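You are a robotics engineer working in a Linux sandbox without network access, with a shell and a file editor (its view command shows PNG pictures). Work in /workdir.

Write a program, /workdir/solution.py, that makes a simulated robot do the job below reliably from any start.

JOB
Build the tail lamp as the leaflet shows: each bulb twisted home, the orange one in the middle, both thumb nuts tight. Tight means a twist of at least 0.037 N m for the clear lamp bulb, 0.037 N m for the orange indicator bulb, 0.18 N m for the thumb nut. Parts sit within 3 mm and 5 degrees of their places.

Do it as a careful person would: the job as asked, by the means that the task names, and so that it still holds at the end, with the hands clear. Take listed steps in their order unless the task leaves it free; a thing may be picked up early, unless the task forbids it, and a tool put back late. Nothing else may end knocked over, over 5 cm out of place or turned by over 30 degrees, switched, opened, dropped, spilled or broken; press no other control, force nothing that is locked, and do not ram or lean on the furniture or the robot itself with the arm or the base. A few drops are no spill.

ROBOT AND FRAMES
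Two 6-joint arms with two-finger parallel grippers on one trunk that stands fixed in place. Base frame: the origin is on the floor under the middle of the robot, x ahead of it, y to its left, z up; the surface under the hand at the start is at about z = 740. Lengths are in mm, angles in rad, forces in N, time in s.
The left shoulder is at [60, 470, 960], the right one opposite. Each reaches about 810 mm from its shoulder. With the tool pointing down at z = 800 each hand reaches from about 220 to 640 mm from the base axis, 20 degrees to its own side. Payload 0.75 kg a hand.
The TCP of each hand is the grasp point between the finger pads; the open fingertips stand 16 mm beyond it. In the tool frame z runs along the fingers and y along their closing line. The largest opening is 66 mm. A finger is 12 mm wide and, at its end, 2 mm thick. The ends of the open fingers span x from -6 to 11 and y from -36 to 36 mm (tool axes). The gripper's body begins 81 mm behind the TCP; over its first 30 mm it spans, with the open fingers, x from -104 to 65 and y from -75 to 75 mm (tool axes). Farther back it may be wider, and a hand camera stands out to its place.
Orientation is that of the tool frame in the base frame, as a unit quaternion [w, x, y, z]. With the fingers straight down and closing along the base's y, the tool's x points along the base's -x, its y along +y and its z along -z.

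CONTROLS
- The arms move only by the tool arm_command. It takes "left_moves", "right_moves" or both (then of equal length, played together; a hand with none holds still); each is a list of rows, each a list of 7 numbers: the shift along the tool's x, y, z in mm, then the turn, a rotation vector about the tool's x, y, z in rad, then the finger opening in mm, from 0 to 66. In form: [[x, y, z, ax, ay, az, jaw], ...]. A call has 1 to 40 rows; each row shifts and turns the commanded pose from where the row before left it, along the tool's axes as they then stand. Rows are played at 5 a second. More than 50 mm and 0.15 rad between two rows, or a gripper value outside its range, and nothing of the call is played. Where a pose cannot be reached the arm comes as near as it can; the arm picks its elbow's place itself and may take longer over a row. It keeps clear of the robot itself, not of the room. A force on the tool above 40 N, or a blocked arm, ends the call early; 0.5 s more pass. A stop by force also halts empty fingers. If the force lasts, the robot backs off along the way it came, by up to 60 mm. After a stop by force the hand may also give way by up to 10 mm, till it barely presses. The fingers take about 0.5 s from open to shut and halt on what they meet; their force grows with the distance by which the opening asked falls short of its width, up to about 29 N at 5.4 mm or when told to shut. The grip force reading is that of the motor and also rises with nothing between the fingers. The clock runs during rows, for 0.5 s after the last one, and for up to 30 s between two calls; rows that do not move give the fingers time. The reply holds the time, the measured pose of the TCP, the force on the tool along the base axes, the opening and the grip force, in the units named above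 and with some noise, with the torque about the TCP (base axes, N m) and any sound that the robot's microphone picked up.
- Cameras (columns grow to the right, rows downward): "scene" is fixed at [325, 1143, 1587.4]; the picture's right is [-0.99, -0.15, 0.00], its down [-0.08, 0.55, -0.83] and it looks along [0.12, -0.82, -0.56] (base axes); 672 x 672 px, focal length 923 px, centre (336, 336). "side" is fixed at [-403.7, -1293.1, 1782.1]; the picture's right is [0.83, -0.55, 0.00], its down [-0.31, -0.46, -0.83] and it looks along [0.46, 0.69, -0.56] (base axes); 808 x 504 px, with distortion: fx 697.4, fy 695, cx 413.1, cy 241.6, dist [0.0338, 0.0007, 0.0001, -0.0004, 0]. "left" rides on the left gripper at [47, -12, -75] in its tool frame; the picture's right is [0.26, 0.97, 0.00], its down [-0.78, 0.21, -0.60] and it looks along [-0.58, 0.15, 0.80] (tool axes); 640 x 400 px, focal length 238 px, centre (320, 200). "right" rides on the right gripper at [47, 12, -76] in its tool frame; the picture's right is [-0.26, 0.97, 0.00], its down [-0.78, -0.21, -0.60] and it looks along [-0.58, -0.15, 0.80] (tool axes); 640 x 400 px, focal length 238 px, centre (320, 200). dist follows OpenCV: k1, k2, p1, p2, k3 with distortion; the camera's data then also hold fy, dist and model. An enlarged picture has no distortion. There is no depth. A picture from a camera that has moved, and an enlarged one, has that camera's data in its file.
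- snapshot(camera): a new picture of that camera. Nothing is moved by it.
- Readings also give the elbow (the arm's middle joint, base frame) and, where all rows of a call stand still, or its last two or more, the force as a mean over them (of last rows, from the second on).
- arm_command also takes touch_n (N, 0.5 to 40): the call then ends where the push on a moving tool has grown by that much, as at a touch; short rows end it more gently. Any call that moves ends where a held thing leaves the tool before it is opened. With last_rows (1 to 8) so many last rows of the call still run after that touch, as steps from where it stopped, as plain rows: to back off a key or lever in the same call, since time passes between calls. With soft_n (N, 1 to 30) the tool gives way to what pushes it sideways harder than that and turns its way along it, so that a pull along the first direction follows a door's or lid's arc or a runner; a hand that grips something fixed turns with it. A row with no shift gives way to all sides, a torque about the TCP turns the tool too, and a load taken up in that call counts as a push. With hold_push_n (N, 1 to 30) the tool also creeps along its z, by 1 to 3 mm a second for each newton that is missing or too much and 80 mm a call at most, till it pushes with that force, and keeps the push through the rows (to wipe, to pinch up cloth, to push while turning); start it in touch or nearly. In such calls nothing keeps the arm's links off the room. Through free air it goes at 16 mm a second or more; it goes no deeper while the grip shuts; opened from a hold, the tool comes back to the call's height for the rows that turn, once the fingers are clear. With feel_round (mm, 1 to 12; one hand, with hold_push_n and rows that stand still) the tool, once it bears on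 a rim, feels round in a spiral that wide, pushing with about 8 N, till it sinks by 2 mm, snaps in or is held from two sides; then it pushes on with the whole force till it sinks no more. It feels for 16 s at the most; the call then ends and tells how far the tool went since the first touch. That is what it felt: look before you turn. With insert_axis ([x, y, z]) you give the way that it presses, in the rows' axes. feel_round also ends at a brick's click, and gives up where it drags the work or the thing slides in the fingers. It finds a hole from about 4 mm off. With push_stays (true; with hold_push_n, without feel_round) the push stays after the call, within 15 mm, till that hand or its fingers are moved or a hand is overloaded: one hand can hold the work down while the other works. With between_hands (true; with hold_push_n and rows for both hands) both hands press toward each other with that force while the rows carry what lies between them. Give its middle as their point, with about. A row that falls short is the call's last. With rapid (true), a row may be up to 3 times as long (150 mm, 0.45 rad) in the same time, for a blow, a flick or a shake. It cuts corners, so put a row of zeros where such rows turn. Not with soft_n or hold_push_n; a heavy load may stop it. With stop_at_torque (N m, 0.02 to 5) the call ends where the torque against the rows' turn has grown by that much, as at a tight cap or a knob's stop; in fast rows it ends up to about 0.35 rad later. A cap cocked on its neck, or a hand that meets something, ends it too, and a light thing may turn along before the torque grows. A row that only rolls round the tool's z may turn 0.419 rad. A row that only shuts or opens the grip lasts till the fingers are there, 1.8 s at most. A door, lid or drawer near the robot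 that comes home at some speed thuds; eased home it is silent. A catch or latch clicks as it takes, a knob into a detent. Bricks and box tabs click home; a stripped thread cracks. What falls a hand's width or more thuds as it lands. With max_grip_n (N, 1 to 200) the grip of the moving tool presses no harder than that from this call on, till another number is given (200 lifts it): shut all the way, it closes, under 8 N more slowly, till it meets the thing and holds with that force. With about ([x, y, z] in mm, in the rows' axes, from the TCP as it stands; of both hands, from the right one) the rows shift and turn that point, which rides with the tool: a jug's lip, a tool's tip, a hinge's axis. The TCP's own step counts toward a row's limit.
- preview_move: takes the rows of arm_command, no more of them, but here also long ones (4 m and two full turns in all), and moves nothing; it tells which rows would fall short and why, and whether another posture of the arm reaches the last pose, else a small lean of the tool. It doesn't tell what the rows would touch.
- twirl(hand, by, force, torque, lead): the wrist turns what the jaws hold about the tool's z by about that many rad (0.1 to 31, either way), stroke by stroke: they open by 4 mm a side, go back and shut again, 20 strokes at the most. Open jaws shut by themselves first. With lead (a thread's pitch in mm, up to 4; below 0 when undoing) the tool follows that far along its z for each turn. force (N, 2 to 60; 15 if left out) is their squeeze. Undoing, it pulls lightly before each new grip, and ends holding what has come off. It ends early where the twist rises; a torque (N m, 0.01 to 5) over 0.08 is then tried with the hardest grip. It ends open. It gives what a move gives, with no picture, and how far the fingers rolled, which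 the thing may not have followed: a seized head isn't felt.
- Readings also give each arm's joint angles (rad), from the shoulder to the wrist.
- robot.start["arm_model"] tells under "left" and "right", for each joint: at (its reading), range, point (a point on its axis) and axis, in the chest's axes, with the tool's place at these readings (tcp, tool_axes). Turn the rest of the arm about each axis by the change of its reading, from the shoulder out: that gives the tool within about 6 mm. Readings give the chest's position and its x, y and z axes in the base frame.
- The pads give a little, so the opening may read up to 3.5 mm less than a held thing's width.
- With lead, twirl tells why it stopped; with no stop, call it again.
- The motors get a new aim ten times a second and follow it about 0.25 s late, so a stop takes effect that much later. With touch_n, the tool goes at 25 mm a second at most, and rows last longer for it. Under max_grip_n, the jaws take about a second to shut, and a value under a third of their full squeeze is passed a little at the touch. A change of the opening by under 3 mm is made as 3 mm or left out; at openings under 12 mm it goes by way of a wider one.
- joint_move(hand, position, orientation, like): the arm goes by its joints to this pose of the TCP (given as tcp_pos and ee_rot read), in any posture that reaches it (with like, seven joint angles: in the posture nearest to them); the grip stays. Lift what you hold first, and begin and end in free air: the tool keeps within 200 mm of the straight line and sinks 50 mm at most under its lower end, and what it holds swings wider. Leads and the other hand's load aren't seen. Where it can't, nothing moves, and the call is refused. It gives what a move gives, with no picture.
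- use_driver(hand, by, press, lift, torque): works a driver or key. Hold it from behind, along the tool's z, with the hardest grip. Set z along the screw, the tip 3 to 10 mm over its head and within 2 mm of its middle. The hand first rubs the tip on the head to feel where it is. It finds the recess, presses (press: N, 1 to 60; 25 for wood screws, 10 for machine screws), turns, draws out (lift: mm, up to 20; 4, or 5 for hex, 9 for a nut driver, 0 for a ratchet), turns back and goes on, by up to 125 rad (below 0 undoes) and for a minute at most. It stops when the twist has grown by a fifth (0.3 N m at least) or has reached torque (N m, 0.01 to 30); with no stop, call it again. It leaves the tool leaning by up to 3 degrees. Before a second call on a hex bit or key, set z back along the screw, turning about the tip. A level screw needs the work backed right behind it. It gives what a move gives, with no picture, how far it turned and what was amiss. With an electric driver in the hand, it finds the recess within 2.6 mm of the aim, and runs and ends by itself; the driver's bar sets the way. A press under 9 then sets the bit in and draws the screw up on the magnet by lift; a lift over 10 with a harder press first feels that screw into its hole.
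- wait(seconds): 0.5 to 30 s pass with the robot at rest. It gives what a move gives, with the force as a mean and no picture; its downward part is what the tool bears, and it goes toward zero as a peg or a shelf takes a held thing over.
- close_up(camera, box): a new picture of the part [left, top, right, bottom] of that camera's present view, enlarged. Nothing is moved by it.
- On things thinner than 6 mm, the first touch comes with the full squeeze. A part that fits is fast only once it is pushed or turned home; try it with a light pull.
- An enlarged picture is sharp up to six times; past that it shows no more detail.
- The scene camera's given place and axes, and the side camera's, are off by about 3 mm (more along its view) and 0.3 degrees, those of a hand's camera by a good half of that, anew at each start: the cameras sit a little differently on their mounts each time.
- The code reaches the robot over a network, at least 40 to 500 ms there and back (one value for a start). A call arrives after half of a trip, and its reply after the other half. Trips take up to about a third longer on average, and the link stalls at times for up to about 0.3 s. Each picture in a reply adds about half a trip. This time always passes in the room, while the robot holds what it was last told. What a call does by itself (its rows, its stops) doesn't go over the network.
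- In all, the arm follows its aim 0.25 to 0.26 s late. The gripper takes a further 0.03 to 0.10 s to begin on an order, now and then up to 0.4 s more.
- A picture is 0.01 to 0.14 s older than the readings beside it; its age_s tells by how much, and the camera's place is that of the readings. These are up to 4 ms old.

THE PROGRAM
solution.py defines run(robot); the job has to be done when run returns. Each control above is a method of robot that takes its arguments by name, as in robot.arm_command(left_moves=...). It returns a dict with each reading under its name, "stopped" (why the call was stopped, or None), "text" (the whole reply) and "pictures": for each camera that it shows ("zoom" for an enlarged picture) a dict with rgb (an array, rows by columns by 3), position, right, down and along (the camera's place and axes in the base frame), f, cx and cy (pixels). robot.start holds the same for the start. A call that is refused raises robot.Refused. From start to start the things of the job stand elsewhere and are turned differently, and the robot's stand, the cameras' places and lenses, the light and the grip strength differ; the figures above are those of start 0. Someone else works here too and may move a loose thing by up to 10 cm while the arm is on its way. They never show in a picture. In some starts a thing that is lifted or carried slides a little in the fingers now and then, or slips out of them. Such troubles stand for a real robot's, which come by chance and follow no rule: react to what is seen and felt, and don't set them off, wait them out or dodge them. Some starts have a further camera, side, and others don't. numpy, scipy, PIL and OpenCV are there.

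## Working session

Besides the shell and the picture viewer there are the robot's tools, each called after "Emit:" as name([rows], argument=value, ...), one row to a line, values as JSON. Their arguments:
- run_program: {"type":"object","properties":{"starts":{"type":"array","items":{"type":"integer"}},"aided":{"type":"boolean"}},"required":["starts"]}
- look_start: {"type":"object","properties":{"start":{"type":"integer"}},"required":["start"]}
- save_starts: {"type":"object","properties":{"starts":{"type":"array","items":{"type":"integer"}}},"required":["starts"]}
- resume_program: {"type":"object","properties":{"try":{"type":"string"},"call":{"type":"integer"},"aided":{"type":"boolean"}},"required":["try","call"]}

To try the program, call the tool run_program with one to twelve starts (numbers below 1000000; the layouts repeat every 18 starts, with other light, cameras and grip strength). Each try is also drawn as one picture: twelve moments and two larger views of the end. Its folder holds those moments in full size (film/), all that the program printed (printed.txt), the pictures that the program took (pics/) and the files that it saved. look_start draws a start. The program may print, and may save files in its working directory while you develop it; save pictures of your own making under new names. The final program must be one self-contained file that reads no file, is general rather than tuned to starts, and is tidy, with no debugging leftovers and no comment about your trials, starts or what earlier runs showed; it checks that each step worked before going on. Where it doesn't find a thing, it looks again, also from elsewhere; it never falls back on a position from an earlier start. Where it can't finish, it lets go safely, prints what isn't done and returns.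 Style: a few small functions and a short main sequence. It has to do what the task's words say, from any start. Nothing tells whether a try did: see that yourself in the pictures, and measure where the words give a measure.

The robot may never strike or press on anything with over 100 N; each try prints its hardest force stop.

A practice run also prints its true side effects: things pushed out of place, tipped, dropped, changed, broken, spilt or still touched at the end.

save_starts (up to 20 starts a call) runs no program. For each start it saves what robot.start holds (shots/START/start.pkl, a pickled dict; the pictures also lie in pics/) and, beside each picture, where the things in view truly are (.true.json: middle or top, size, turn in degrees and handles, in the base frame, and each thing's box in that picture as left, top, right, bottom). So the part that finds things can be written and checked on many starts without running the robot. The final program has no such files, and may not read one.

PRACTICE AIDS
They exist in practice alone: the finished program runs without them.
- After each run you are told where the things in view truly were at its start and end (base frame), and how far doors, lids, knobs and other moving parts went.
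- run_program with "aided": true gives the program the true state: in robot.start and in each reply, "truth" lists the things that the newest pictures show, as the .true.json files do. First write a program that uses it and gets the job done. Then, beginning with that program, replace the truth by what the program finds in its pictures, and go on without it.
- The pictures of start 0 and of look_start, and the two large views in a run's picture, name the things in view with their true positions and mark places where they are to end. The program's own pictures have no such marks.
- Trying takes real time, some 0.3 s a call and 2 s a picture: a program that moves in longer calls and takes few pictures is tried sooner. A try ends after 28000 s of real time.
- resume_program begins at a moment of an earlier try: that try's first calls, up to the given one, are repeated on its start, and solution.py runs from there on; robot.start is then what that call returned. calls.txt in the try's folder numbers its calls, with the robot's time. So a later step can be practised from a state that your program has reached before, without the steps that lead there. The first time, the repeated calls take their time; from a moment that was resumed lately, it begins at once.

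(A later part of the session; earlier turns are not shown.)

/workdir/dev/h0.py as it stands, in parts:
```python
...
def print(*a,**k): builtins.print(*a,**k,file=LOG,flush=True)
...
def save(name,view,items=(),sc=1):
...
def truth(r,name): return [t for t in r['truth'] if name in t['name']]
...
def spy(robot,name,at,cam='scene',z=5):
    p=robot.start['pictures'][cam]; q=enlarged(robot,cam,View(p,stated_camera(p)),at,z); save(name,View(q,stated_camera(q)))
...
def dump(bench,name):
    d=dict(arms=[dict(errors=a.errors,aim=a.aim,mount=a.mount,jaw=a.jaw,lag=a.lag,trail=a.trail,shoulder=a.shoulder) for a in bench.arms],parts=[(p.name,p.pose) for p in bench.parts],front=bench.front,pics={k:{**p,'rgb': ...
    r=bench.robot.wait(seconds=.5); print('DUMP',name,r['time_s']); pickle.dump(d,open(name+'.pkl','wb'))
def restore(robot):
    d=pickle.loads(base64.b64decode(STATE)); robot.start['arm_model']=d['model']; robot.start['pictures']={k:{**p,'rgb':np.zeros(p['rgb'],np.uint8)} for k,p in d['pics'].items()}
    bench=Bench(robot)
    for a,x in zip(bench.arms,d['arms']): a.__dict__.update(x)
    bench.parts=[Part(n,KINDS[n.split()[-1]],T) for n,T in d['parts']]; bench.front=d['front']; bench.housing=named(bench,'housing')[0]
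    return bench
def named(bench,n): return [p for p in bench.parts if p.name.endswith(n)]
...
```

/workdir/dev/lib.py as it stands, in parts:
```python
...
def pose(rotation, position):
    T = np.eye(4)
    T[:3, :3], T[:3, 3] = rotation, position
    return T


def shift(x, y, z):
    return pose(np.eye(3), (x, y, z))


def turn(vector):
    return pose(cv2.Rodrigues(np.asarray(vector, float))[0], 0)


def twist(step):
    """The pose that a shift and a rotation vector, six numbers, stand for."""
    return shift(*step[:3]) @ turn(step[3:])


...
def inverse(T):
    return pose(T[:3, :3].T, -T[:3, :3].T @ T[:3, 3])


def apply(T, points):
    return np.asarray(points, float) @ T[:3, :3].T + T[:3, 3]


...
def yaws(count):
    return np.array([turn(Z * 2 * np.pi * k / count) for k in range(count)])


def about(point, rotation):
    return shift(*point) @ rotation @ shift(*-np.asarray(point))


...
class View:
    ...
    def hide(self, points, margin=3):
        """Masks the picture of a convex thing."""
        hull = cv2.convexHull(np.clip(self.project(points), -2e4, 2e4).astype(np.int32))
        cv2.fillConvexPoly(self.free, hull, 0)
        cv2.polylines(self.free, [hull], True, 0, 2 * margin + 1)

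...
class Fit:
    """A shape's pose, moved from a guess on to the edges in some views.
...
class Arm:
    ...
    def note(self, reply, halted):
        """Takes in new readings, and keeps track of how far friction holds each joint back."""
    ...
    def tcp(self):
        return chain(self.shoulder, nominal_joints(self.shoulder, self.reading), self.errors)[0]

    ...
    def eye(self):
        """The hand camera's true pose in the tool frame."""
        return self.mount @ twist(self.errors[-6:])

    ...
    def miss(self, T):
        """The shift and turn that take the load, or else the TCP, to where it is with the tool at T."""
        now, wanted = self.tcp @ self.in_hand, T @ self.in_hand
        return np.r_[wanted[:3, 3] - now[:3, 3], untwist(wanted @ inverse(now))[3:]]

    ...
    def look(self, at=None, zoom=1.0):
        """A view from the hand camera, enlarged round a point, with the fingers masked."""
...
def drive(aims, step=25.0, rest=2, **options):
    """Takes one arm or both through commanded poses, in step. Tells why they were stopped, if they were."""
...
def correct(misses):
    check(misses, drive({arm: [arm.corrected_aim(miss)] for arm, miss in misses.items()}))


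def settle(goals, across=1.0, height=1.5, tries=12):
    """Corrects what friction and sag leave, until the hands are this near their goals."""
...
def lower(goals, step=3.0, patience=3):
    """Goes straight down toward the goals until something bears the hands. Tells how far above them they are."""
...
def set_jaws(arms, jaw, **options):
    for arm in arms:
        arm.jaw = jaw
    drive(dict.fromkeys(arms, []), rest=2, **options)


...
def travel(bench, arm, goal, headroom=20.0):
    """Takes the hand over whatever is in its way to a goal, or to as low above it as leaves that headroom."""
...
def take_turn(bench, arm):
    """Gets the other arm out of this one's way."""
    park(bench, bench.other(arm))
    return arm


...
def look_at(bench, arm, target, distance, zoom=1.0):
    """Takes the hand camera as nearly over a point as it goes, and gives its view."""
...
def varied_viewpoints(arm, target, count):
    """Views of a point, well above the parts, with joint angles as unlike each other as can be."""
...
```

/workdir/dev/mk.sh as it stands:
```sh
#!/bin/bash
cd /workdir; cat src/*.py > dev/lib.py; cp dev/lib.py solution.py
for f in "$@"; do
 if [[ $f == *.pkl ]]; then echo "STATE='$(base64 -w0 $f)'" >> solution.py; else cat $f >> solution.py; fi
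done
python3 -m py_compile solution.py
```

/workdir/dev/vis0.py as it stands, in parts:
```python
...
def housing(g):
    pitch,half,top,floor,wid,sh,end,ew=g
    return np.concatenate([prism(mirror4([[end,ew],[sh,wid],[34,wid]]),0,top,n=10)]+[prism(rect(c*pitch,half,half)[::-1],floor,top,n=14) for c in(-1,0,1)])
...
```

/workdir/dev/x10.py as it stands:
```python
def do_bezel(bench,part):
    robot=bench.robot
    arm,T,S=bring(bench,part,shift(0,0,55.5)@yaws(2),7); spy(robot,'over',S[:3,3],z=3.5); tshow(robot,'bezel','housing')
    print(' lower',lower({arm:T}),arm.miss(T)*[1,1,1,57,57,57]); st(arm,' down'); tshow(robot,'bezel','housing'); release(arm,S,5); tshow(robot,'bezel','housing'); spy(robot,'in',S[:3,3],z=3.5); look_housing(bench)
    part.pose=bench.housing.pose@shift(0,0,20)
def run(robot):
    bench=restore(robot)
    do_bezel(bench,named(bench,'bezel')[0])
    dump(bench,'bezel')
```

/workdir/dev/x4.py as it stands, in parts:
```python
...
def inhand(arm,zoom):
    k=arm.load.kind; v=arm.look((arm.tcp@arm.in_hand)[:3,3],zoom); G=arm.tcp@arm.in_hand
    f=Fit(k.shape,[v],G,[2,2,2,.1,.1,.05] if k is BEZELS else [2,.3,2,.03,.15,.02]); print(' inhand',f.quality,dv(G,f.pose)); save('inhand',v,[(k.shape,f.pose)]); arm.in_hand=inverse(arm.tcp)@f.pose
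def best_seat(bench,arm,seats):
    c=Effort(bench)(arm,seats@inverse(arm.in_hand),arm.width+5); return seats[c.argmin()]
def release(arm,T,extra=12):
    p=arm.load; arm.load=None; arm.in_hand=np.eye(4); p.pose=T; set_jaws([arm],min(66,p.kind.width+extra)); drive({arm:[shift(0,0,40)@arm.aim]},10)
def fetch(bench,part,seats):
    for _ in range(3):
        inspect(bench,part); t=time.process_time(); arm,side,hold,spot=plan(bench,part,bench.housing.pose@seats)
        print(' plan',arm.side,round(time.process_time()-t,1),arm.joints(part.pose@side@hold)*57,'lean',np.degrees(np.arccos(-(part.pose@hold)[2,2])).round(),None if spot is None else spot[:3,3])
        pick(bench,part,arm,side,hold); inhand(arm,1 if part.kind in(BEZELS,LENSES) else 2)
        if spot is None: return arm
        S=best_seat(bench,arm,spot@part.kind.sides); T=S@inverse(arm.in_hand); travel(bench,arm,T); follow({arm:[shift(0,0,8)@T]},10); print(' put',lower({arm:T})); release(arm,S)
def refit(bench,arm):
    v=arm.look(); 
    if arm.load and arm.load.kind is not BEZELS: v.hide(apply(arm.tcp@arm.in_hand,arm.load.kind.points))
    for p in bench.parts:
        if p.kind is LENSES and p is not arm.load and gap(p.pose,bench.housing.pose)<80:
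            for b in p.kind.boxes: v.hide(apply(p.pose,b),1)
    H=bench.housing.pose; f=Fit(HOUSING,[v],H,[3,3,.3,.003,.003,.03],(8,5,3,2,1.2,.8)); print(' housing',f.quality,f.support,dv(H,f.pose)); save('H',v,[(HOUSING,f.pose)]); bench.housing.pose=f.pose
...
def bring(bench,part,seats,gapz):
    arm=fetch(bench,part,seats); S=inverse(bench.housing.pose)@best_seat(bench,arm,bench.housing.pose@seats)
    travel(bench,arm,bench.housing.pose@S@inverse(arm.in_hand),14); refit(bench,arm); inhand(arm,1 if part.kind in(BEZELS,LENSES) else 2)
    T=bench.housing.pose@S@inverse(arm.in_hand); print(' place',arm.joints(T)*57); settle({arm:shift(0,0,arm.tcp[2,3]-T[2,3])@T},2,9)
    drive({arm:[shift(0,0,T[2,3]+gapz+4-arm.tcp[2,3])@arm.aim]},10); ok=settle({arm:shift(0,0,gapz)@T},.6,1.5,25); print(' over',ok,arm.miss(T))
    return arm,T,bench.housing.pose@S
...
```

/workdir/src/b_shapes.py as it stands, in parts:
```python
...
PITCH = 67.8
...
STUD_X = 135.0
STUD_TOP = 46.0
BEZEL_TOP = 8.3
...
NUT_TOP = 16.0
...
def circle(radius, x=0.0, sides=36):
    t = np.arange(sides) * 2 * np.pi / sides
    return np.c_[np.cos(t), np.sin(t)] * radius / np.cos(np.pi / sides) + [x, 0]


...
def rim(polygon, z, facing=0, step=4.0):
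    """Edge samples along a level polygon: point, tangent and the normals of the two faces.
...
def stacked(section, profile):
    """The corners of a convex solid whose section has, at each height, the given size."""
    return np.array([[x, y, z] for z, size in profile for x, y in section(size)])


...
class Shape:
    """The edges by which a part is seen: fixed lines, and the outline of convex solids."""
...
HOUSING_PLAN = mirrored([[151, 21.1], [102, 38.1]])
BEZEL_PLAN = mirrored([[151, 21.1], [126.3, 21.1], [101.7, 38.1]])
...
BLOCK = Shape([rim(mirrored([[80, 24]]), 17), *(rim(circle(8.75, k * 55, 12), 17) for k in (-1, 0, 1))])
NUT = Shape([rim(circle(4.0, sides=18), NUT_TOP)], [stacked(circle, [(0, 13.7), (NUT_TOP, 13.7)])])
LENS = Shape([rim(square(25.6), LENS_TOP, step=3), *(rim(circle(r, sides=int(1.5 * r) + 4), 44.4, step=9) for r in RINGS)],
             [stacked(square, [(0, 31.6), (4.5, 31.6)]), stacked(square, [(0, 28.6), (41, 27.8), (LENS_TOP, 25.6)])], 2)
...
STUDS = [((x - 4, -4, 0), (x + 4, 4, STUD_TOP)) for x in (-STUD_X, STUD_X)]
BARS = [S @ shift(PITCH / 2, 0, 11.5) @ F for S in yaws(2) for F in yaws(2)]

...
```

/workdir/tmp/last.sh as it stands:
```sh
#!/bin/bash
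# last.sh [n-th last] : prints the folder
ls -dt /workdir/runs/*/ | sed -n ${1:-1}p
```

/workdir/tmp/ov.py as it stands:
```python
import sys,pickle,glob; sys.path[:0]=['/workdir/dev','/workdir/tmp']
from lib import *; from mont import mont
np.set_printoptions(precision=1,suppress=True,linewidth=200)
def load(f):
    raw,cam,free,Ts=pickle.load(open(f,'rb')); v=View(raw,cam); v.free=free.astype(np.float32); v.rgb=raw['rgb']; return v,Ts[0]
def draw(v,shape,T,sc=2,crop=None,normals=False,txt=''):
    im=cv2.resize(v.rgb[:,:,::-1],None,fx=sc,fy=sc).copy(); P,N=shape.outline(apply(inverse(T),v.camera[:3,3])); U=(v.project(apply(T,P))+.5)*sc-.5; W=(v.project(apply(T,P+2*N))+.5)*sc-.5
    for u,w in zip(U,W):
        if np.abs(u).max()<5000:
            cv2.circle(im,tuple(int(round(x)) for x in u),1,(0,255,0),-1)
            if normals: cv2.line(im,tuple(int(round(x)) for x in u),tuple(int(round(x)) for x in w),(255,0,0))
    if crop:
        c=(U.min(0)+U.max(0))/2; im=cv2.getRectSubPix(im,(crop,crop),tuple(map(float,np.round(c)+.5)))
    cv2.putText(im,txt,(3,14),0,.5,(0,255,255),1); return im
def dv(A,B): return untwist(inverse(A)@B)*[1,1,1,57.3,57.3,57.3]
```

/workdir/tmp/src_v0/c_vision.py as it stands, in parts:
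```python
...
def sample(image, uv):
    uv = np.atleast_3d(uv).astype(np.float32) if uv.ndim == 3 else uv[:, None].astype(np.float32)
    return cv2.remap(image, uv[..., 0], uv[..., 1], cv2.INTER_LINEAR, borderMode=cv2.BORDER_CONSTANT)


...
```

Emit:
resume_program(try="029_start13", call=292, aided=true)

```text
start 13: the program crashed; ended at 557 s after 23 calls; force stops 0; side effects: none; picture: runs/030_start13/film.png
truly, at the start (base frame, mm): lamp housing middle [365.0, 19.0, 763.0], turned 80.0 degrees; red lens middle [236.0, 176.0, 762.0], turned 76.0 degrees; orange lens middle [326.0, 375.0, 762.0], turned -172.0 degrees; clear lens middle [356.0, 253.0, 762.0], turned -4.0 degrees; lamp bezel middle [490.0, -13.0, 744.0], turned -89.0 degrees; clear lamp bulb middle [252.0, -68.0, 751.0], turned 131.0 degrees; orange indicator bulb middle [223.0, -365.0, 751.0], turned -130.0 degrees; clear lamp bulb middle [432.0, -346.0, 751.0], turned -86.0 degrees; thumb nut middle [413.0, -256.0, 748.0], turned 156.0 degrees; thumb nut middle [381.0, -186.0, 748.0], turned 6.0 degrees; bulb block middle [350.0, -340.0, 748.0], turned -90.0 degrees; leaflet middle [724.0, 47.0, 873.0], turned -81.0 degrees
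truly, at the end (base frame, mm): lamp housing middle [363.0, 20.0, 763.0], turned 80.0 degrees; red lens middle [353.0, -39.0, 778.0], turned 170.0 degrees; orange lens middle [364.0, 28.0, 778.0], turned -100.0 degrees; clear lens middle [377.0, 95.0, 778.0], turned -101.0 degrees; lamp bezel middle [477.0, -22.0, 744.0], turned -90.0 degrees; clear lamp bulb middle [352.0, -39.0, 771.0], turned -32.0 degrees; orange indicator bulb middle [365.0, 28.0, 771.0], turned 161.0 degrees; clear lamp bulb middle [377.0, 95.0, 771.0], turned -113.0 degrees; thumb nut middle [413.0, -256.0, 748.0], turned 156.0 degrees; thumb nut middle [381.0, -186.0, 748.0], turned 6.0 degrees; bulb block middle [350.0, -340.0, 748.0], turned -90.0 degrees; leaflet middle [724.0, 47.0, 873.0], turned -81.0 degrees
Traceback (most recent call last):
  File "solution.py", line 953, in run
    do_bezel(bench,named(bench,'bezel')[0])
    ~~~~~~~~^^^^^^^^^^^^^^^^^^^^^^^^^^^^^^^
  File "solution.py", line 948, in do_bezel
    arm,T,S=bring(bench,part,shift(0,0,55.5)@yaws(2),7); spy(robot,'over',S[:3,3],z=3.5); tshow(robot,'bezel','housing')
            ~~~~~^^^^^^^^^^^^^^^^^^^^^^^^^^^^^^^^^^^^^^
  File "solution.py", line 937, in bring
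    travel(bench,arm,bench.housing.pose@S@inverse(arm.in_hand),14); refit(bench,arm); inhand(arm,1 if part.kind in(BEZELS,LENSES) else 2)
    ~~~~~~^^^^^^^^^^^^^^^^^^^^^^^^^^^^^^^^^^^^^^^^^^^^^^^^^^^^^^^^
  File "solution.py", line 689, in travel
    follow({arm: [*path, end]}, 30 if arm.load else 45)
    ~~~~~~^^^^^^^^^^^^^^^^^^^^^^^^^^^^^^^^^^^^^^^^^^^^^
  File "solution.py", line 587, in follow
    check(paths, drive({arm: map(arm.as_read, path) for arm, path in paths.items()}, step, **options))
    ~~~~~^^^^^^^^^^^^^^^^^^^^^^^^^^^^^^^^^^^^^^^^^^^^^^^^^^^^^^^^^^^^^^^^^^^^^^^^^^^^^^^^^^^^^^^^^^^^^
  File "solution.py", line 580, in check
    raise Trouble(f"the {arm.load.name} slipped out of the fingers")
<run_path>.Trouble: the lamp bezel slipped out of the fingers
```

```bash
cd /workdir && d=$(tmp/last.sh); cat $d/log.txt; tail -1 $d/calls.txt; cat tmp/mont.py
```

```text
inspect lamp bezel 0.47 0.791354 [-0.1 -0.6 -0.2]
 plan right 0.0 [ 39.2  67.8  46.   18.6  54.4 -60.5] lean 18.0 None
 hover 0.7990557 [-0.3 -0.  -0.2 -0.  -0.1  0.2]
 at False [-3.6 -1.3 -5.6 -0.   0.   0. ]
 grip 551.8 [488.5 -42.9 764.8] F [0.9, -2.1, 34.2] M [-0.32, 0.21, -0.07] w 0.0 25.9 | 
 lift 553.4 [477.8 -49.7 765.3] F [10.6, 7.4, 9.3] M [0.1, -0.2, 0.09] w 0.0 25.6 | 
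 inhand 0.5829233 [ 0.9  0.7  1.   2.2  1.5 -1.4]
315 556.5 s arm_command
import cv2,numpy as np,sys
def mont(fs,cols,out,sc=1):
    ims=[cv2.imread(f) if isinstance(f,str) else f for f in fs]
    ims=[cv2.resize(i,None,fx=sc,fy=sc,interpolation=cv2.INTER_AREA) for i in ims]
    ims=[cv2.cvtColor(i,cv2.COLOR_GRAY2BGR) if i.ndim==2 else i for i in ims]
    h=max(i.shape[0] for i in ims);w=max(i.shape[1] for i in ims)
    rows=(len(ims)+cols-1)//cols
    M=np.zeros((rows*h,cols*w,3),np.uint8)
    for k,i in enumerate(ims): M[k//cols*h:k//cols*h+i.shape[0],k%cols*w:k%cols*w+i.shape[1]]=i
    cv2.imwrite(out,M)
if __name__=='__main__':
    mont(sys.argv[4:],int(sys.argv[2]),sys.argv[1],float(sys.argv[3]))
```

```bash
cd /workdir && d=$(tmp/last.sh); python3 tmp/mont.py tmp/m.png 3 0.8 $d/v00*.jpg; tail -24 $d/calls.txt | tr '\n' ';'
```

```text
292 510.8 s wait;293 518.5 s arm_command;294 525.0 s arm_command;295 525.3 s snapshot;296 532.8 s arm_command;297 533.0 s snapshot;298 534.3 s arm_command;299 535.8 s arm_command;300 537.0 s arm_command;301 538.2 s arm_command;302 539.4 s arm_command;303 540.7 s arm_command;304 541.9 s arm_command;305 543.1 s arm_command;306 544.4 s arm_command;307 545.6 s arm_command;308 546.9 s arm_command;309 548.1 s arm_command;310 549.3 s arm_command;311 550.6 s arm_command;312 551.8 s arm_command;313 553.4 s arm_command;314 553.6 s snapshot;315 556.5 s arm_command;
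```

View /workdir/tmp/m.png

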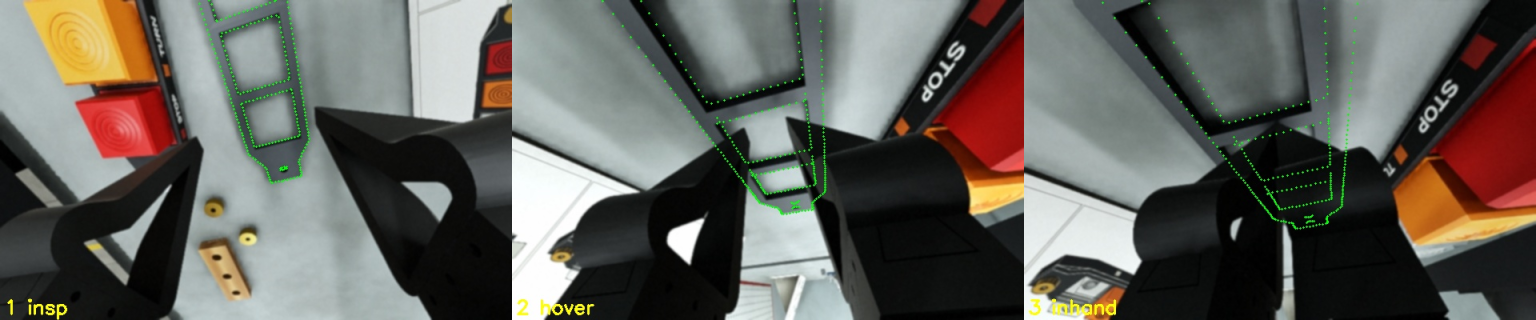

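```bash
cd /workdir && sed -i 's/shift(PITCH \/ 2, 0, 11.5) @ F/turn(Z * np.pi \/ 2) @ shift(0, PITCH \/ 2, 11.5) @ F/' src/b_shapes.py; grep -n "^BARS" src/b_shapes.py; dev/mk.sh tmp/s13lens.pkl dev/h0.py dev/x4.py dev/x10.py
```

```text
144:BARS = [S @ turn(Z * np.pi / 2) @ shift(0, PITCH / 2, 11.5) @ F for S in yaws(2) for F in yaws(2)]
```

Emit:
resume_program(try="029_start13", call=292, aided=true)

```text
start 13: the program ran to its end; ended at 574 s after 42 calls; force stops 0; side effects: none; picture: runs/031_start13/film.png
truly, at the start (base frame, mm): lamp housing middle [365.0, 19.0, 763.0], turned 80.0 degrees; red lens middle [236.0, 176.0, 762.0], turned 76.0 degrees; orange lens middle [326.0, 375.0, 762.0], turned -172.0 degrees; clear lens middle [356.0, 253.0, 762.0], turned -4.0 degrees; lamp bezel middle [490.0, -13.0, 744.0], turned -89.0 degrees; clear lamp bulb middle [252.0, -68.0, 751.0], turned 131.0 degrees; orange indicator bulb middle [223.0, -365.0, 751.0], turned -130.0 degrees; clear lamp bulb middle [432.0, -346.0, 751.0], turned -86.0 degrees; thumb nut middle [413.0, -256.0, 748.0], turned 156.0 degrees; thumb nut middle [381.0, -186.0, 748.0], turned 6.0 degrees; bulb block middle [350.0, -340.0, 748.0], turned -90.0 degrees; leaflet middle [724.0, 47.0, 873.0], turned -81.0 degrees
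truly, at the end (base frame, mm): lamp housing middle [363.0, 19.0, 763.0], turned 80.0 degrees; red lens middle [352.0, -40.0, 778.0], turned 170.0 degrees; orange lens middle [364.0, 27.0, 778.0], turned -100.0 degrees; clear lens middle [377.0, 94.0, 778.0], turned -100.0 degrees; lamp bezel middle [364.0, 27.0, 766.0], turned -100.0 degrees; clear lamp bulb middle [377.0, 94.0, 771.0], turned -113.0 degrees; thumb nut middle [413.0, -256.0, 748.0], turned 156.0 degrees; thumb nut middle [381.0, -186.0, 748.0], turned 6.0 degrees; leaflet middle [724.0, 47.0, 873.0], turned -81.0 degrees; bulb block middle [350.0, -340.0, 748.0], turned -90.0 degrees
```

```bash
cd /workdir && d=$(tmp/last.sh); cat $d/log.txt; tail -1 $d/calls.txt; python3 tmp/mont.py tmp/m.png 3 0.75 $d/v00[2-58]*.jpg
```

```text
inspect lamp bezel 0.48 0.7799065 [-0.3 -0.7 -0.3]
 plan right 0.0 [ 48.3  67.3  47.  -14.8  53.2  54.9] lean 18.0 None
 hover 0.70898885 [ 0.2 -0.2 -0.  -0.  -0.   0.1]
 at True [ 0.  -0.2  0.9  0.   0.  -0. ]
 grip 548.1 [489.6 -47.3 758.1] F [7.1, 9.9, 0.8] M [-0.24, 0.05, -0.09] w 8.2 33.4 | 
 lift 549.7 [485.6 -52.5 778.2] F [-0.9, 0.3, -6.6] M [0.11, 0.03, -0.07] w 8.2 33.2 | 
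 inhand 0.7268063 [ 0.1  0.2 -0.2 -0.7 -0.6 -0. ]
 housing 0.7058824 36.0 [-0.8 -0.6  0.  -0.   0.  -0. ]
 inhand 0.6114172 [-0.  -0.1 -0.1 -0.2  0.1  0. ]
 place [ 62.7  56.5  56.7 -17.1  62.2  80. ]
 over True [-0.5  0.  -6.3  0.  -0.   0. ]
   truth [('lamp bezel', [366.0, 27.0, 807.0], -100.0, 1), ('lamp housin', [363.0, 20.0, 763.0], 80.0, 0)]
 lower 1.1691223404544644 [-0.2  1.1 -1.2  0.3  0.1  0.2]
 down 562.2 [359.   -6.  816.1] F [-6.2, -12.6, 0.2] M [0.11, -0.13, -0.06] w 8.2 32.7 | 
   truth [('lamp bezel', [365.0, 26.0, 802.0], -101.0, 1), ('lamp housin', [363.0, 20.0, 763.0], 80.0, 0)]
   truth [('lamp bezel', [364.0, 27.0, 766.0], -100.0, 0), ('lamp housin', [363.0, 19.0, 763.0], 80.0, 0)]
 housing 0.8062108 42.72917 [ 2.1 -1.6 -0.   0.  -0.  -0.3]
DUMP bezel 573.6
334 573.6 s wait
```

```bash
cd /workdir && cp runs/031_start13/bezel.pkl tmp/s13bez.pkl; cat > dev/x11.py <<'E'
def nutrel(robot,arm,tag):
    r=robot.snapshot(camera=arm.side); t=min(truth(r,'nut'),key=lambda t:np.linalg.norm(t['centre']-arm.tcp[:3,3]),default=None); h=truth(r,'housing')
    print(tag,'M',arm.reply[arm.side+'_moment'][2],'Fz',arm.reply[arm.side+'_force'][2],'w',arm.width,arm.tcp[:3,3],t and (t['centre'],t['yaw'],t['tilt']),h and (h[0]['centre'],h[0]['yaw']),' '.join(l for l in arm.reply['text'].split('\n') if not l.startswith(('left','right','chest','time','stops so'))))
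def run(robot):
    bench=restore(robot); part=named(bench,'nut')[1]
    arm,T,S=bring(bench,part,shift(-STUD_X,0,40)@yaws(24),9); spy(robot,'over',S[:3,3],z=6); nutrel(robot,arm,'over')
    print(' lower',lower({arm:T}),arm.miss(T)*[1,1,1,57,57,57]); nutrel(robot,arm,'down'); spy(robot,'down',S[:3,3],z=6)
    release(arm,S); nutrel(robot,arm,'free'); spy(robot,'in',S[:3,3],z=6); set_jaws([arm],66); refit(bench,arm); save('nut',arm.look(S[:3,3],3))
    dump(bench,'nut')
E
dev/mk.sh tmp/s13bez.pkl dev/h0.py dev/x4.py dev/x11.py
```

```text
(no output)
```

Emit:
resume_program(try="031_start13", call=334, aided=true)

```text
start 13: the program ran to its end; ended at 623 s after 42 calls; force stops 0; side effects: none; picture: runs/032_start13/film.png
truly, at the start (base frame, mm): lamp housing middle [365.0, 19.0, 763.0], turned 80.0 degrees; red lens middle [236.0, 176.0, 762.0], turned 76.0 degrees; orange lens middle [326.0, 375.0, 762.0], turned -172.0 degrees; clear lens middle [356.0, 253.0, 762.0], turned -4.0 degrees; lamp bezel middle [490.0, -13.0, 744.0], turned -89.0 degrees; clear lamp bulb middle [252.0, -68.0, 751.0], turned 131.0 degrees; orange indicator bulb middle [223.0, -365.0, 751.0], turned -130.0 degrees; clear lamp bulb middle [432.0, -346.0, 751.0], turned -86.0 degrees; thumb nut middle [413.0, -256.0, 748.0], turned 156.0 degrees; thumb nut middle [381.0, -186.0, 748.0], turned 6.0 degrees; bulb block middle [350.0, -340.0, 748.0], turned -90.0 degrees; leaflet middle [724.0, 47.0, 873.0], turned -81.0 degrees
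truly, at the end (base frame, mm): lamp housing middle [363.0, 19.0, 763.0], turned 80.0 degrees; red lens middle [352.0, -40.0, 778.0], turned 170.0 degrees; orange lens middle [364.0, 27.0, 778.0], turned -100.0 degrees; clear lens middle [377.0, 94.0, 778.0], turned -100.0 degrees; lamp bezel middle [364.0, 27.0, 766.0], turned -100.0 degrees; clear lamp bulb middle [377.0, 94.0, 771.0], turned -113.0 degrees; thumb nut middle [413.0, -256.0, 748.0], turned 156.0 degrees; thumb nut middle [340.0, -91.0, 784.0], turned 10.0 degrees; bulb block middle [350.0, -340.0, 748.0], turned -90.0 degrees; leaflet middle [724.0, 47.0, 873.0], turned -81.0 degrees
```

```bash
cd /workdir && d=$(tmp/last.sh); cat $d/log.txt; tail -1 $d/calls.txt; ls $d/*.jpg; python3 tmp/mont.py tmp/m.png 3 0.7 $d/v00[12459]*.jpg $d/v010*.jpg
```

```text
inspect thumb nut 0.97 0.94186044 [-1.2  1.1 -0. ]
 plan right 0.0 [41.  45.  90.   1.6 43.5  5.8] lean 0.0 None
 hover 0.82005465 [-0.8 -0.  -0.1 -0.  -0.  -0.6]
 at True [ 1.1 -0.2 -0.7 -0.  -0.  -0. ]
 grip 590.0 [ 379.4 -184.2  760.6] F [-0.1, 0.5, 0.8] M [0.09, -0.08, -0.01] w 26.4 18.8 | 
 lift 591.7 [ 376.4 -187.4  788.9] F [4.0, 3.4, -6.5] M [0.12, -0.02, 0.09] w 26.4 17.9 | 
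 inhand 0.59665936 [ 0.3  0.   0.4 -0.2 -0.  -0. ]
 housing 0.59375 19.0 [ 0.9  1.1  0.  -0.   0.   0.2]
 inhand 0.6442262 [-0.4  0.   0.6 -0.1  0.3 -0. ]
 place [ 51.9  45.3  79.6   2.1  54.3 -58.5]
 over True [ 0.4 -0.5 -9.9 -0.  -0.   0. ]
over M 0.04 Fz 2.3 w 26.4 [ 340.7 -100.1  809.5] ([339.0, -100.0, 797.0], 80.0, 1) ([363.0, 19.0, 763.0], 80.0) 
 lower 1.4160700809482023 [ 0.9 -1.6 -1.4 -0.2  0.2 -0.3]
down M 0.07 Fz 7.2 w 26.1 [340.1 -98.9 801. ] ([339.0, -99.0, 791.0], 71.0, 26) ([363.0, 19.0, 763.0], 80.0) 
free M 0.06 Fz -5.6 w 38.9 [ 337.7 -116.4  821.7] ([340.0, -91.0, 784.0], 10.0, 90) ([363.0, 19.0, 763.0], 80.0) 
 housing 0.627907 27.0 [-2.6  0.2  0.  -0.   0.  -0.3]
DUMP nut 623.0
376 623.0 s wait
/workdir/runs/032_start13//v001_insp.jpg
/workdir/runs/032_start13//v002_hover.jpg
/workdir/runs/032_start13//v003_inhand.jpg
/workdir/runs/032_start13//v004_H.jpg
/workdir/runs/032_start13//v005_inhand.jpg
/workdir/runs/032_start13//v006_over.jpg
/workdir/runs/032_start13//v007_down.jpg
/workdir/runs/032_start13//v008_in.jpg
/workdir/runs/032_start13//v009_H.jpg
/workdir/runs/032_start13//v010_nut.jpg
```

View /workdir/tmp/m.png

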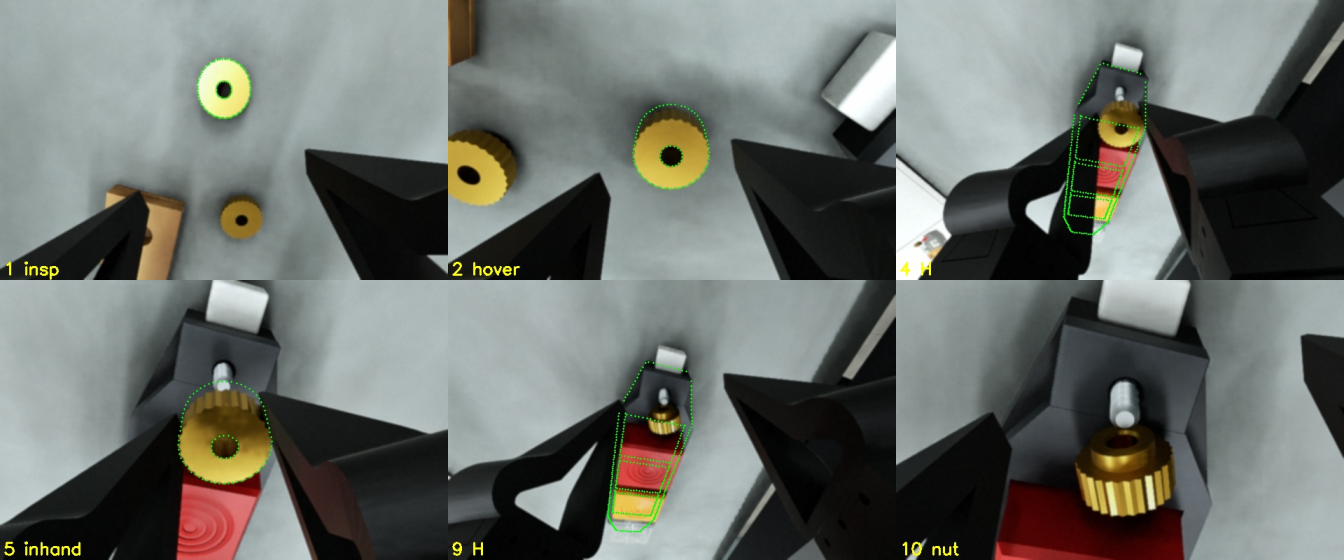

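```bash
cd /workdir; python3 - <<'E'
import cv2,numpy as np
d='runs/032_start13/'
a=[cv2.imread(d+n)[186:486,186:486] for n in('v006_over.jpg','v008_in.jpg')]+[cv2.imread(d+'v010_nut.jpg')[100:400,170:470]]
cv2.imwrite('tmp/m.png',cv2.resize(np.hstack(a),None,fx=1.6,fy=1.6,interpolation=cv2.INTER_CUBIC))
E
```

```text
(no output)
```

View /workdir/tmp/m.png

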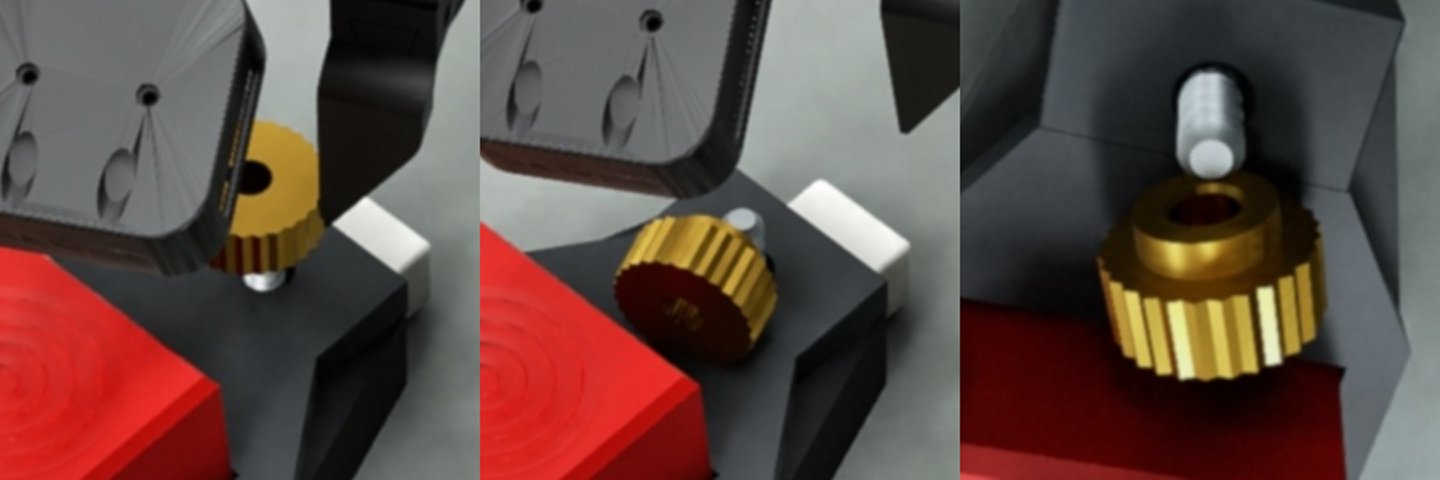

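```bash
cd /workdir; python3 - <<'E'
s=open('src/b_shapes.py').read()
s=s.replace("NUT = Shape([rim(circle(4.0, sides=18), NUT_TOP)], [stacked(circle, [(0, 13.7), (NUT_TOP, 13.7)])])",
"NUT = Shape([rim(circle(4.2, sides=18), NUT_TOP)], [stacked(circle, [(5, 13.7), (NUT_TOP, 13.7)])])\nSTUD = Shape([rim(circle(2.5, sides=12), STUD_TOP)], [stacked(circle, [(30, 4), (44.5, 4), (STUD_TOP, 2.5)])], 1)\nLAMP = Shape([rim(HOUSING_PLAN, 0, -1), rim(BEZEL_PLAN, 30, 1)], dark=True)")
open('src/b_shapes.py','w').write(s)
E
cat > dev/x12.py <<'E'
def run(robot):
    bench=restore(robot); H=bench.housing.pose
    for arm in bench.arms[::-1]:
        for T in varied_viewpoints(arm,apply(H,Z*40),8):
            arm.jaw=66; travel(bench,take_turn(bench,arm),T,50); save('lamp',arm.look(),[(LAMP,H)])
        for d in (120,160):
            c=apply(H,[arm.outward*135,0,46]); save('stud',look_at(bench,arm,c,d,3),[(STUD,H@shift(arm.outward*135,0,0))])
E
dev/mk.sh tmp/s13bez.pkl dev/h0.py dev/x4.py dev/x12.py
```

```text
(no output)
```

Emit:
resume_program(try="031_start13", call=334, aided=true)

```text
start 13: the program ran to its end; ended at 718 s after 48 calls; force stops 0; side effects: none; picture: runs/033_start13/film.png
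truly, at the start (base frame, mm): lamp housing middle [365.0, 19.0, 763.0], turned 80.0 degrees; red lens middle [236.0, 176.0, 762.0], turned 76.0 degrees; orange lens middle [326.0, 375.0, 762.0], turned -172.0 degrees; clear lens middle [356.0, 253.0, 762.0], turned -4.0 degrees; lamp bezel middle [490.0, -13.0, 744.0], turned -89.0 degrees; clear lamp bulb middle [252.0, -68.0, 751.0], turned 131.0 degrees; orange indicator bulb middle [223.0, -365.0, 751.0], turned -130.0 degrees; clear lamp bulb middle [432.0, -346.0, 751.0], turned -86.0 degrees; thumb nut middle [413.0, -256.0, 748.0], turned 156.0 degrees; thumb nut middle [381.0, -186.0, 748.0], turned 6.0 degrees; bulb block middle [350.0, -340.0, 748.0], turned -90.0 degrees; leaflet middle [724.0, 47.0, 873.0], turned -81.0 degrees
truly, at the end (base frame, mm): lamp housing middle [363.0, 19.0, 763.0], turned 80.0 degrees; red lens middle [352.0, -40.0, 778.0], turned 170.0 degrees; orange lens middle [364.0, 27.0, 778.0], turned -100.0 degrees; clear lens middle [377.0, 94.0, 778.0], turned -100.0 degrees; lamp bezel middle [364.0, 27.0, 766.0], turned -100.0 degrees; clear lamp bulb middle [377.0, 94.0, 771.0], turned -113.0 degrees; thumb nut middle [413.0, -256.0, 748.0], turned 156.0 degrees; thumb nut middle [381.0, -186.0, 748.0], turned 6.0 degrees; bulb block middle [350.0, -340.0, 748.0], turned -90.0 degrees; leaflet middle [724.0, 47.0, 873.0], turned -81.0 degrees
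```

```bash
cd /workdir && cat > tmp/r3.py <<'E'
import sys,time; sys.path[:0]=['/workdir/dev','/workdir/tmp']
from ov import *
d=sys.argv[1]
V=[load(f) for f in sorted(glob.glob(d+'/*lamp.pk'))]; H=V[0][1]; V=[v for v,_ in V]
f=Fit(LAMP,V,H,[5,5,.1,.001,.001,.05],(8,6,4,3,2,1.2,.8)); print('all',f.quality,dv(H,f.pose),f.pose[:3,3]); H=f.pose
for v in V:
    f=Fit(LAMP,[v],H,[5,5,.1,.001,.001,.05],(8,6,4,3,2,1.2,.8)); print(round(f.quality,2),round(f.support),dv(H,f.pose)[[0,1,5]])
for n,S in(('bottom',Shape([rim(HOUSING_PLAN,0,-1)],dark=True)),('top',Shape([rim(BEZEL_PLAN,30,1)],dark=True))):
    f=Fit(S,V,H,[5,5,5,.1,.1,.05],(3,2,1.2,.8)); print(n,f.quality,dv(H,f.pose))
for k in(-1,0,1):
    f=Fit(LENS,V,H@shift(k*PITCH,0,16),[5,5,5,.1,.1,.05],(2,1.2,.8)); print('lens',f.quality,dv(H,f.pose))
W=[load(f)[0] for f in sorted(glob.glob(d+'/*stud.pk'))]
for k in(-1,1):
    f=Fit(STUD,V+W,H@shift(k*135,0,0),[5,5,5,.001,.001,.001],(2,1.2,.8)); print('stud',f.quality,dv(H,f.pose))
cv2.imwrite('tmp/m.png',np.vstack([np.hstack([draw(v,LAMP,H,1) for v in V[1:10:8]]),np.hstack([draw(v,STUD,H@shift(k*135,0,0),2,320) for v,k in zip(W,(-1,-1,1,1))])]))
E
python3 tmp/r3.py $(tmp/last.sh)
```

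```text
all 0.6692052 [-2.7  1.8  0.   0.   0.   0.3] [365.1  27.5 739.8]
0.75 97 [ 0.4 -0.2  0. ]
0.46 55 [ 1.4 -3.5 -2.3]
0.7 117 [-0.3  0.2 -0. ]
0.76 130 [-0.1 -0.1  0.3]
0.61 77 [ 0.5 -0.1 -0.2]
0.7 89 [ 0.7 -0.9  0. ]
0.57 86 [0.  0.6 0.1]
0.69 89 [ 0.1 -0.2 -0.1]
0.73 88 [-1.2 -0.5  0.2]
0.81 123 [-0.   0.1  0. ]
0.65 69 [-0.6 -0.3  0.2]
0.81 92 [-1.   0.1 -0.1]
0.7 111 [ 0.2  0.  -0. ]
0.6 81 [-0.6  0.2 -0. ]
0.78 113 [-0.9 -0.7  0. ]
0.55 71 [-0.5  1.3 -0.5]Traceback (most recent call last):
  File "/workdir/tmp/r3.py", line 9, in <module>
    f=Fit(S,V,H,[5,5,5,.1,.1,.05],(3,2,1.2,.8)); print(n,f.quality,dv(H,f.pose))
  File "/workdir/dev/lib.py", line 334, in __init__
    found = [seek_edges(view, shape, self.pose, reach) for view in views]
             ~~~~~~~~~~^^^^^^^^^^^^^^^^^^^^^^^^^^^^^^^
  File "/workdir/dev/lib.py", line 312, in seek_edges
    seen = (sample(view.free, uv).min(1) > 0.9) & (depth > 20)
            ~~~~~~^^^^^^^^^^^^^^^
  File "/workdir/dev/lib.py", line 262, in sample
    return cv2.remap(image, uv[..., 0], uv[..., 1], cv2.INTER_LINEAR, borderMode=cv2.BORDER_CONSTANT)
           ~~~~~~~~~^^^^^^^^^^^^^^^^^^^^^^^^^^^^^^^^^^^^^^^^^^^^^^^^^^^^^^^^^^^^^^^^^^^^^^^^^^^^^^^^^
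cv2.error: OpenCV(4.12.0) /io/opencv/modules/imgproc/src/imgwarp.cpp:1703: error: (-215:Assertion failed) !_map1.empty() in function 'remap'
```

```bash
cd /workdir && python3 - <<'E'
s=open('src/c_vision.py').read()
s=s.replace("""    uv = np.atleast_3d(uv).astype(np.float32) if uv.ndim == 3 else uv[:, None].astype(np.float32)
""","""    uv = (uv if uv.ndim == 3 else uv[:, None]).astype(np.float32)
    if not uv.size:
        return np.zeros(uv.shape[:2] + image.shape[2:], np.float32)
""")
open('src/c_vision.py','w').write(s)
E
dev/mk.sh; python3 tmp/r3.py runs/033_start13 | tail -7
```

```text
bottom 0.8635489 [ 0.2 -0.   0.4  0.6  0.3 -0.1]
top 0.6126135 [-0.5  0.1 -0.3 -0.1 -0.1 -0. ]
lens 0.61255 [-67.8   0.   15.7  -0.1   0.1   0.1]
lens 0.55231875 [ 0.1  0.  15.9 -0.2 -0.2 -0. ]
lens 0.5227962 [67.6 -0.3 15.9 -0.4  0.2 -0.1]
stud 0.7630795 [-134.6    0.    -0.7   -0.    -0.    -0. ]
stud 0.6925213 [135.1   0.3  -0.8  -0.   -0.    0. ]
```

View /workdir/tmp/m.png

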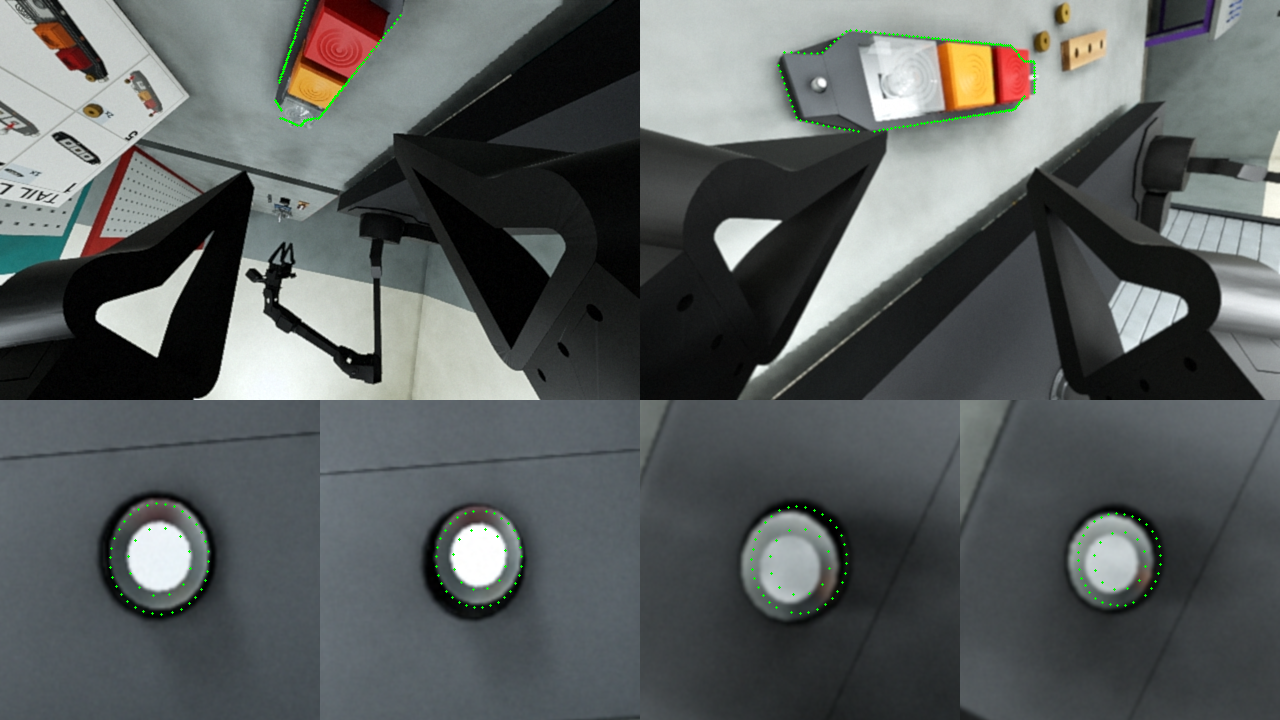

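```bash
cd /workdir && sed -i 's/^STUD_TOP = 46.0/STUD_TOP = 45.5/; s/(44.5, 4), (STUD_TOP/(44, 4), (STUD_TOP/' src/b_shapes.py; python3 - <<'E'
s=open('dev/x11.py').read()
s=s[:s.index('def run')]
open('dev/x11.py','w').write(s)
E
cat > dev/x13.py <<'E'
def run(robot):
    bench=restore(robot); part=named(bench,'nut')[1]; bench.housing.pose=H=bench.housing.pose@twist([-2.7,1.8,0,0,0,.005])
    seats=shift(-STUD_X,0,38)@yaws(24); arm=fetch(bench,part,seats); S=best_seat(bench,arm,H@seats)
    travel(bench,arm,shift(0,0,40)@S@inverse(arm.in_hand),14); v=arm.look(S[:3,3],2.5); v.hide(apply(arm.tcp@arm.in_hand,NUT.solids[0]))
    P=H@shift(-STUD_X,0,0); f=Fit(STUD,[v],P,[3,3,.1,.001,.001,.001],(2,1.5,1,.6)); print('stud',f.quality,dv(P,f.pose)); save('stud',v,[(STUD,f.pose)]); inhand(arm,2.5)
    S=shift(*(f.pose-P)[:3,3])@S; T=S@inverse(arm.in_hand)
    drive({arm:[shift(0,0,T[2,3]+15-arm.tcp[2,3])@arm.aim]},10); print(settle({arm:shift(0,0,10)@T},.6,1.5,25)); nutrel(robot,arm,'over')
    for i in range(7):
        correct({arm:np.maximum(arm.miss(T),[-9,-9,-2,-1,-1,-1])}); nutrel(robot,arm,'down')
        if arm.reply[arm.side+'_force'][2]>9: break
    inhand(arm,2.5); dump(bench,'nut')
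    for i in range(6):
        drive({arm:[about((arm.tcp@arm.in_hand)[:3,3]*0,np.eye(4))@arm.aim@about(arm.in_hand[:3,3],turn(Z*.5))]}); nutrel(robot,arm,'turn')
    set_jaws([arm],40); nutrel(robot,arm,'open')
    for i in range(3):
        r=robot.twirl(hand=arm.side,by=8,force=12,lead=2); arm.note(r,True); nutrel(robot,arm,f'twirl {r["time_s"]}')
E
dev/mk.sh tmp/s13bez.pkl dev/h0.py dev/x4.py dev/x11.py dev/x13.py
```

```text
(no output)
```

Emit:
resume_program(try="031_start13", call=334, aided=true)

```text
start 13: the program ran to its end; ended at 691 s after 55 calls; force stops 0; side effects: lamp bezel is still touched; lamp nut1 is still touched; picture: runs/034_start13/film.png
truly, at the start (base frame, mm): lamp housing middle [365.0, 19.0, 763.0], turned 80.0 degrees; red lens middle [236.0, 176.0, 762.0], turned 76.0 degrees; orange lens middle [326.0, 375.0, 762.0], turned -172.0 degrees; clear lens middle [356.0, 253.0, 762.0], turned -4.0 degrees; lamp bezel middle [490.0, -13.0, 744.0], turned -89.0 degrees; clear lamp bulb middle [252.0, -68.0, 751.0], turned 131.0 degrees; orange indicator bulb middle [223.0, -365.0, 751.0], turned -130.0 degrees; clear lamp bulb middle [432.0, -346.0, 751.0], turned -86.0 degrees; thumb nut middle [413.0, -256.0, 748.0], turned 156.0 degrees; thumb nut middle [381.0, -186.0, 748.0], turned 6.0 degrees; bulb block middle [350.0, -340.0, 748.0], turned -90.0 degrees; leaflet middle [724.0, 47.0, 873.0], turned -81.0 degrees
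truly, at the end (base frame, mm): lamp housing middle [362.0, 19.0, 763.0], turned 79.0 degrees; red lens middle [350.0, -40.0, 778.0], turned 169.0 degrees; orange lens middle [364.0, 27.0, 778.0], turned -101.0 degrees; clear lens middle [376.0, 93.0, 778.0], turned -101.0 degrees; lamp bezel middle [363.0, 27.0, 767.0], turned -101.0 degrees; clear lamp bulb middle [376.0, 94.0, 771.0], turned -114.0 degrees; thumb nut middle [413.0, -256.0, 748.0], turned 156.0 degrees; thumb nut middle [338.0, -106.0, 786.0], turned -163.0 degrees; bulb block middle [350.0, -340.0, 748.0], turned -90.0 degrees; leaflet middle [724.0, 47.0, 873.0], turned -81.0 degrees
```

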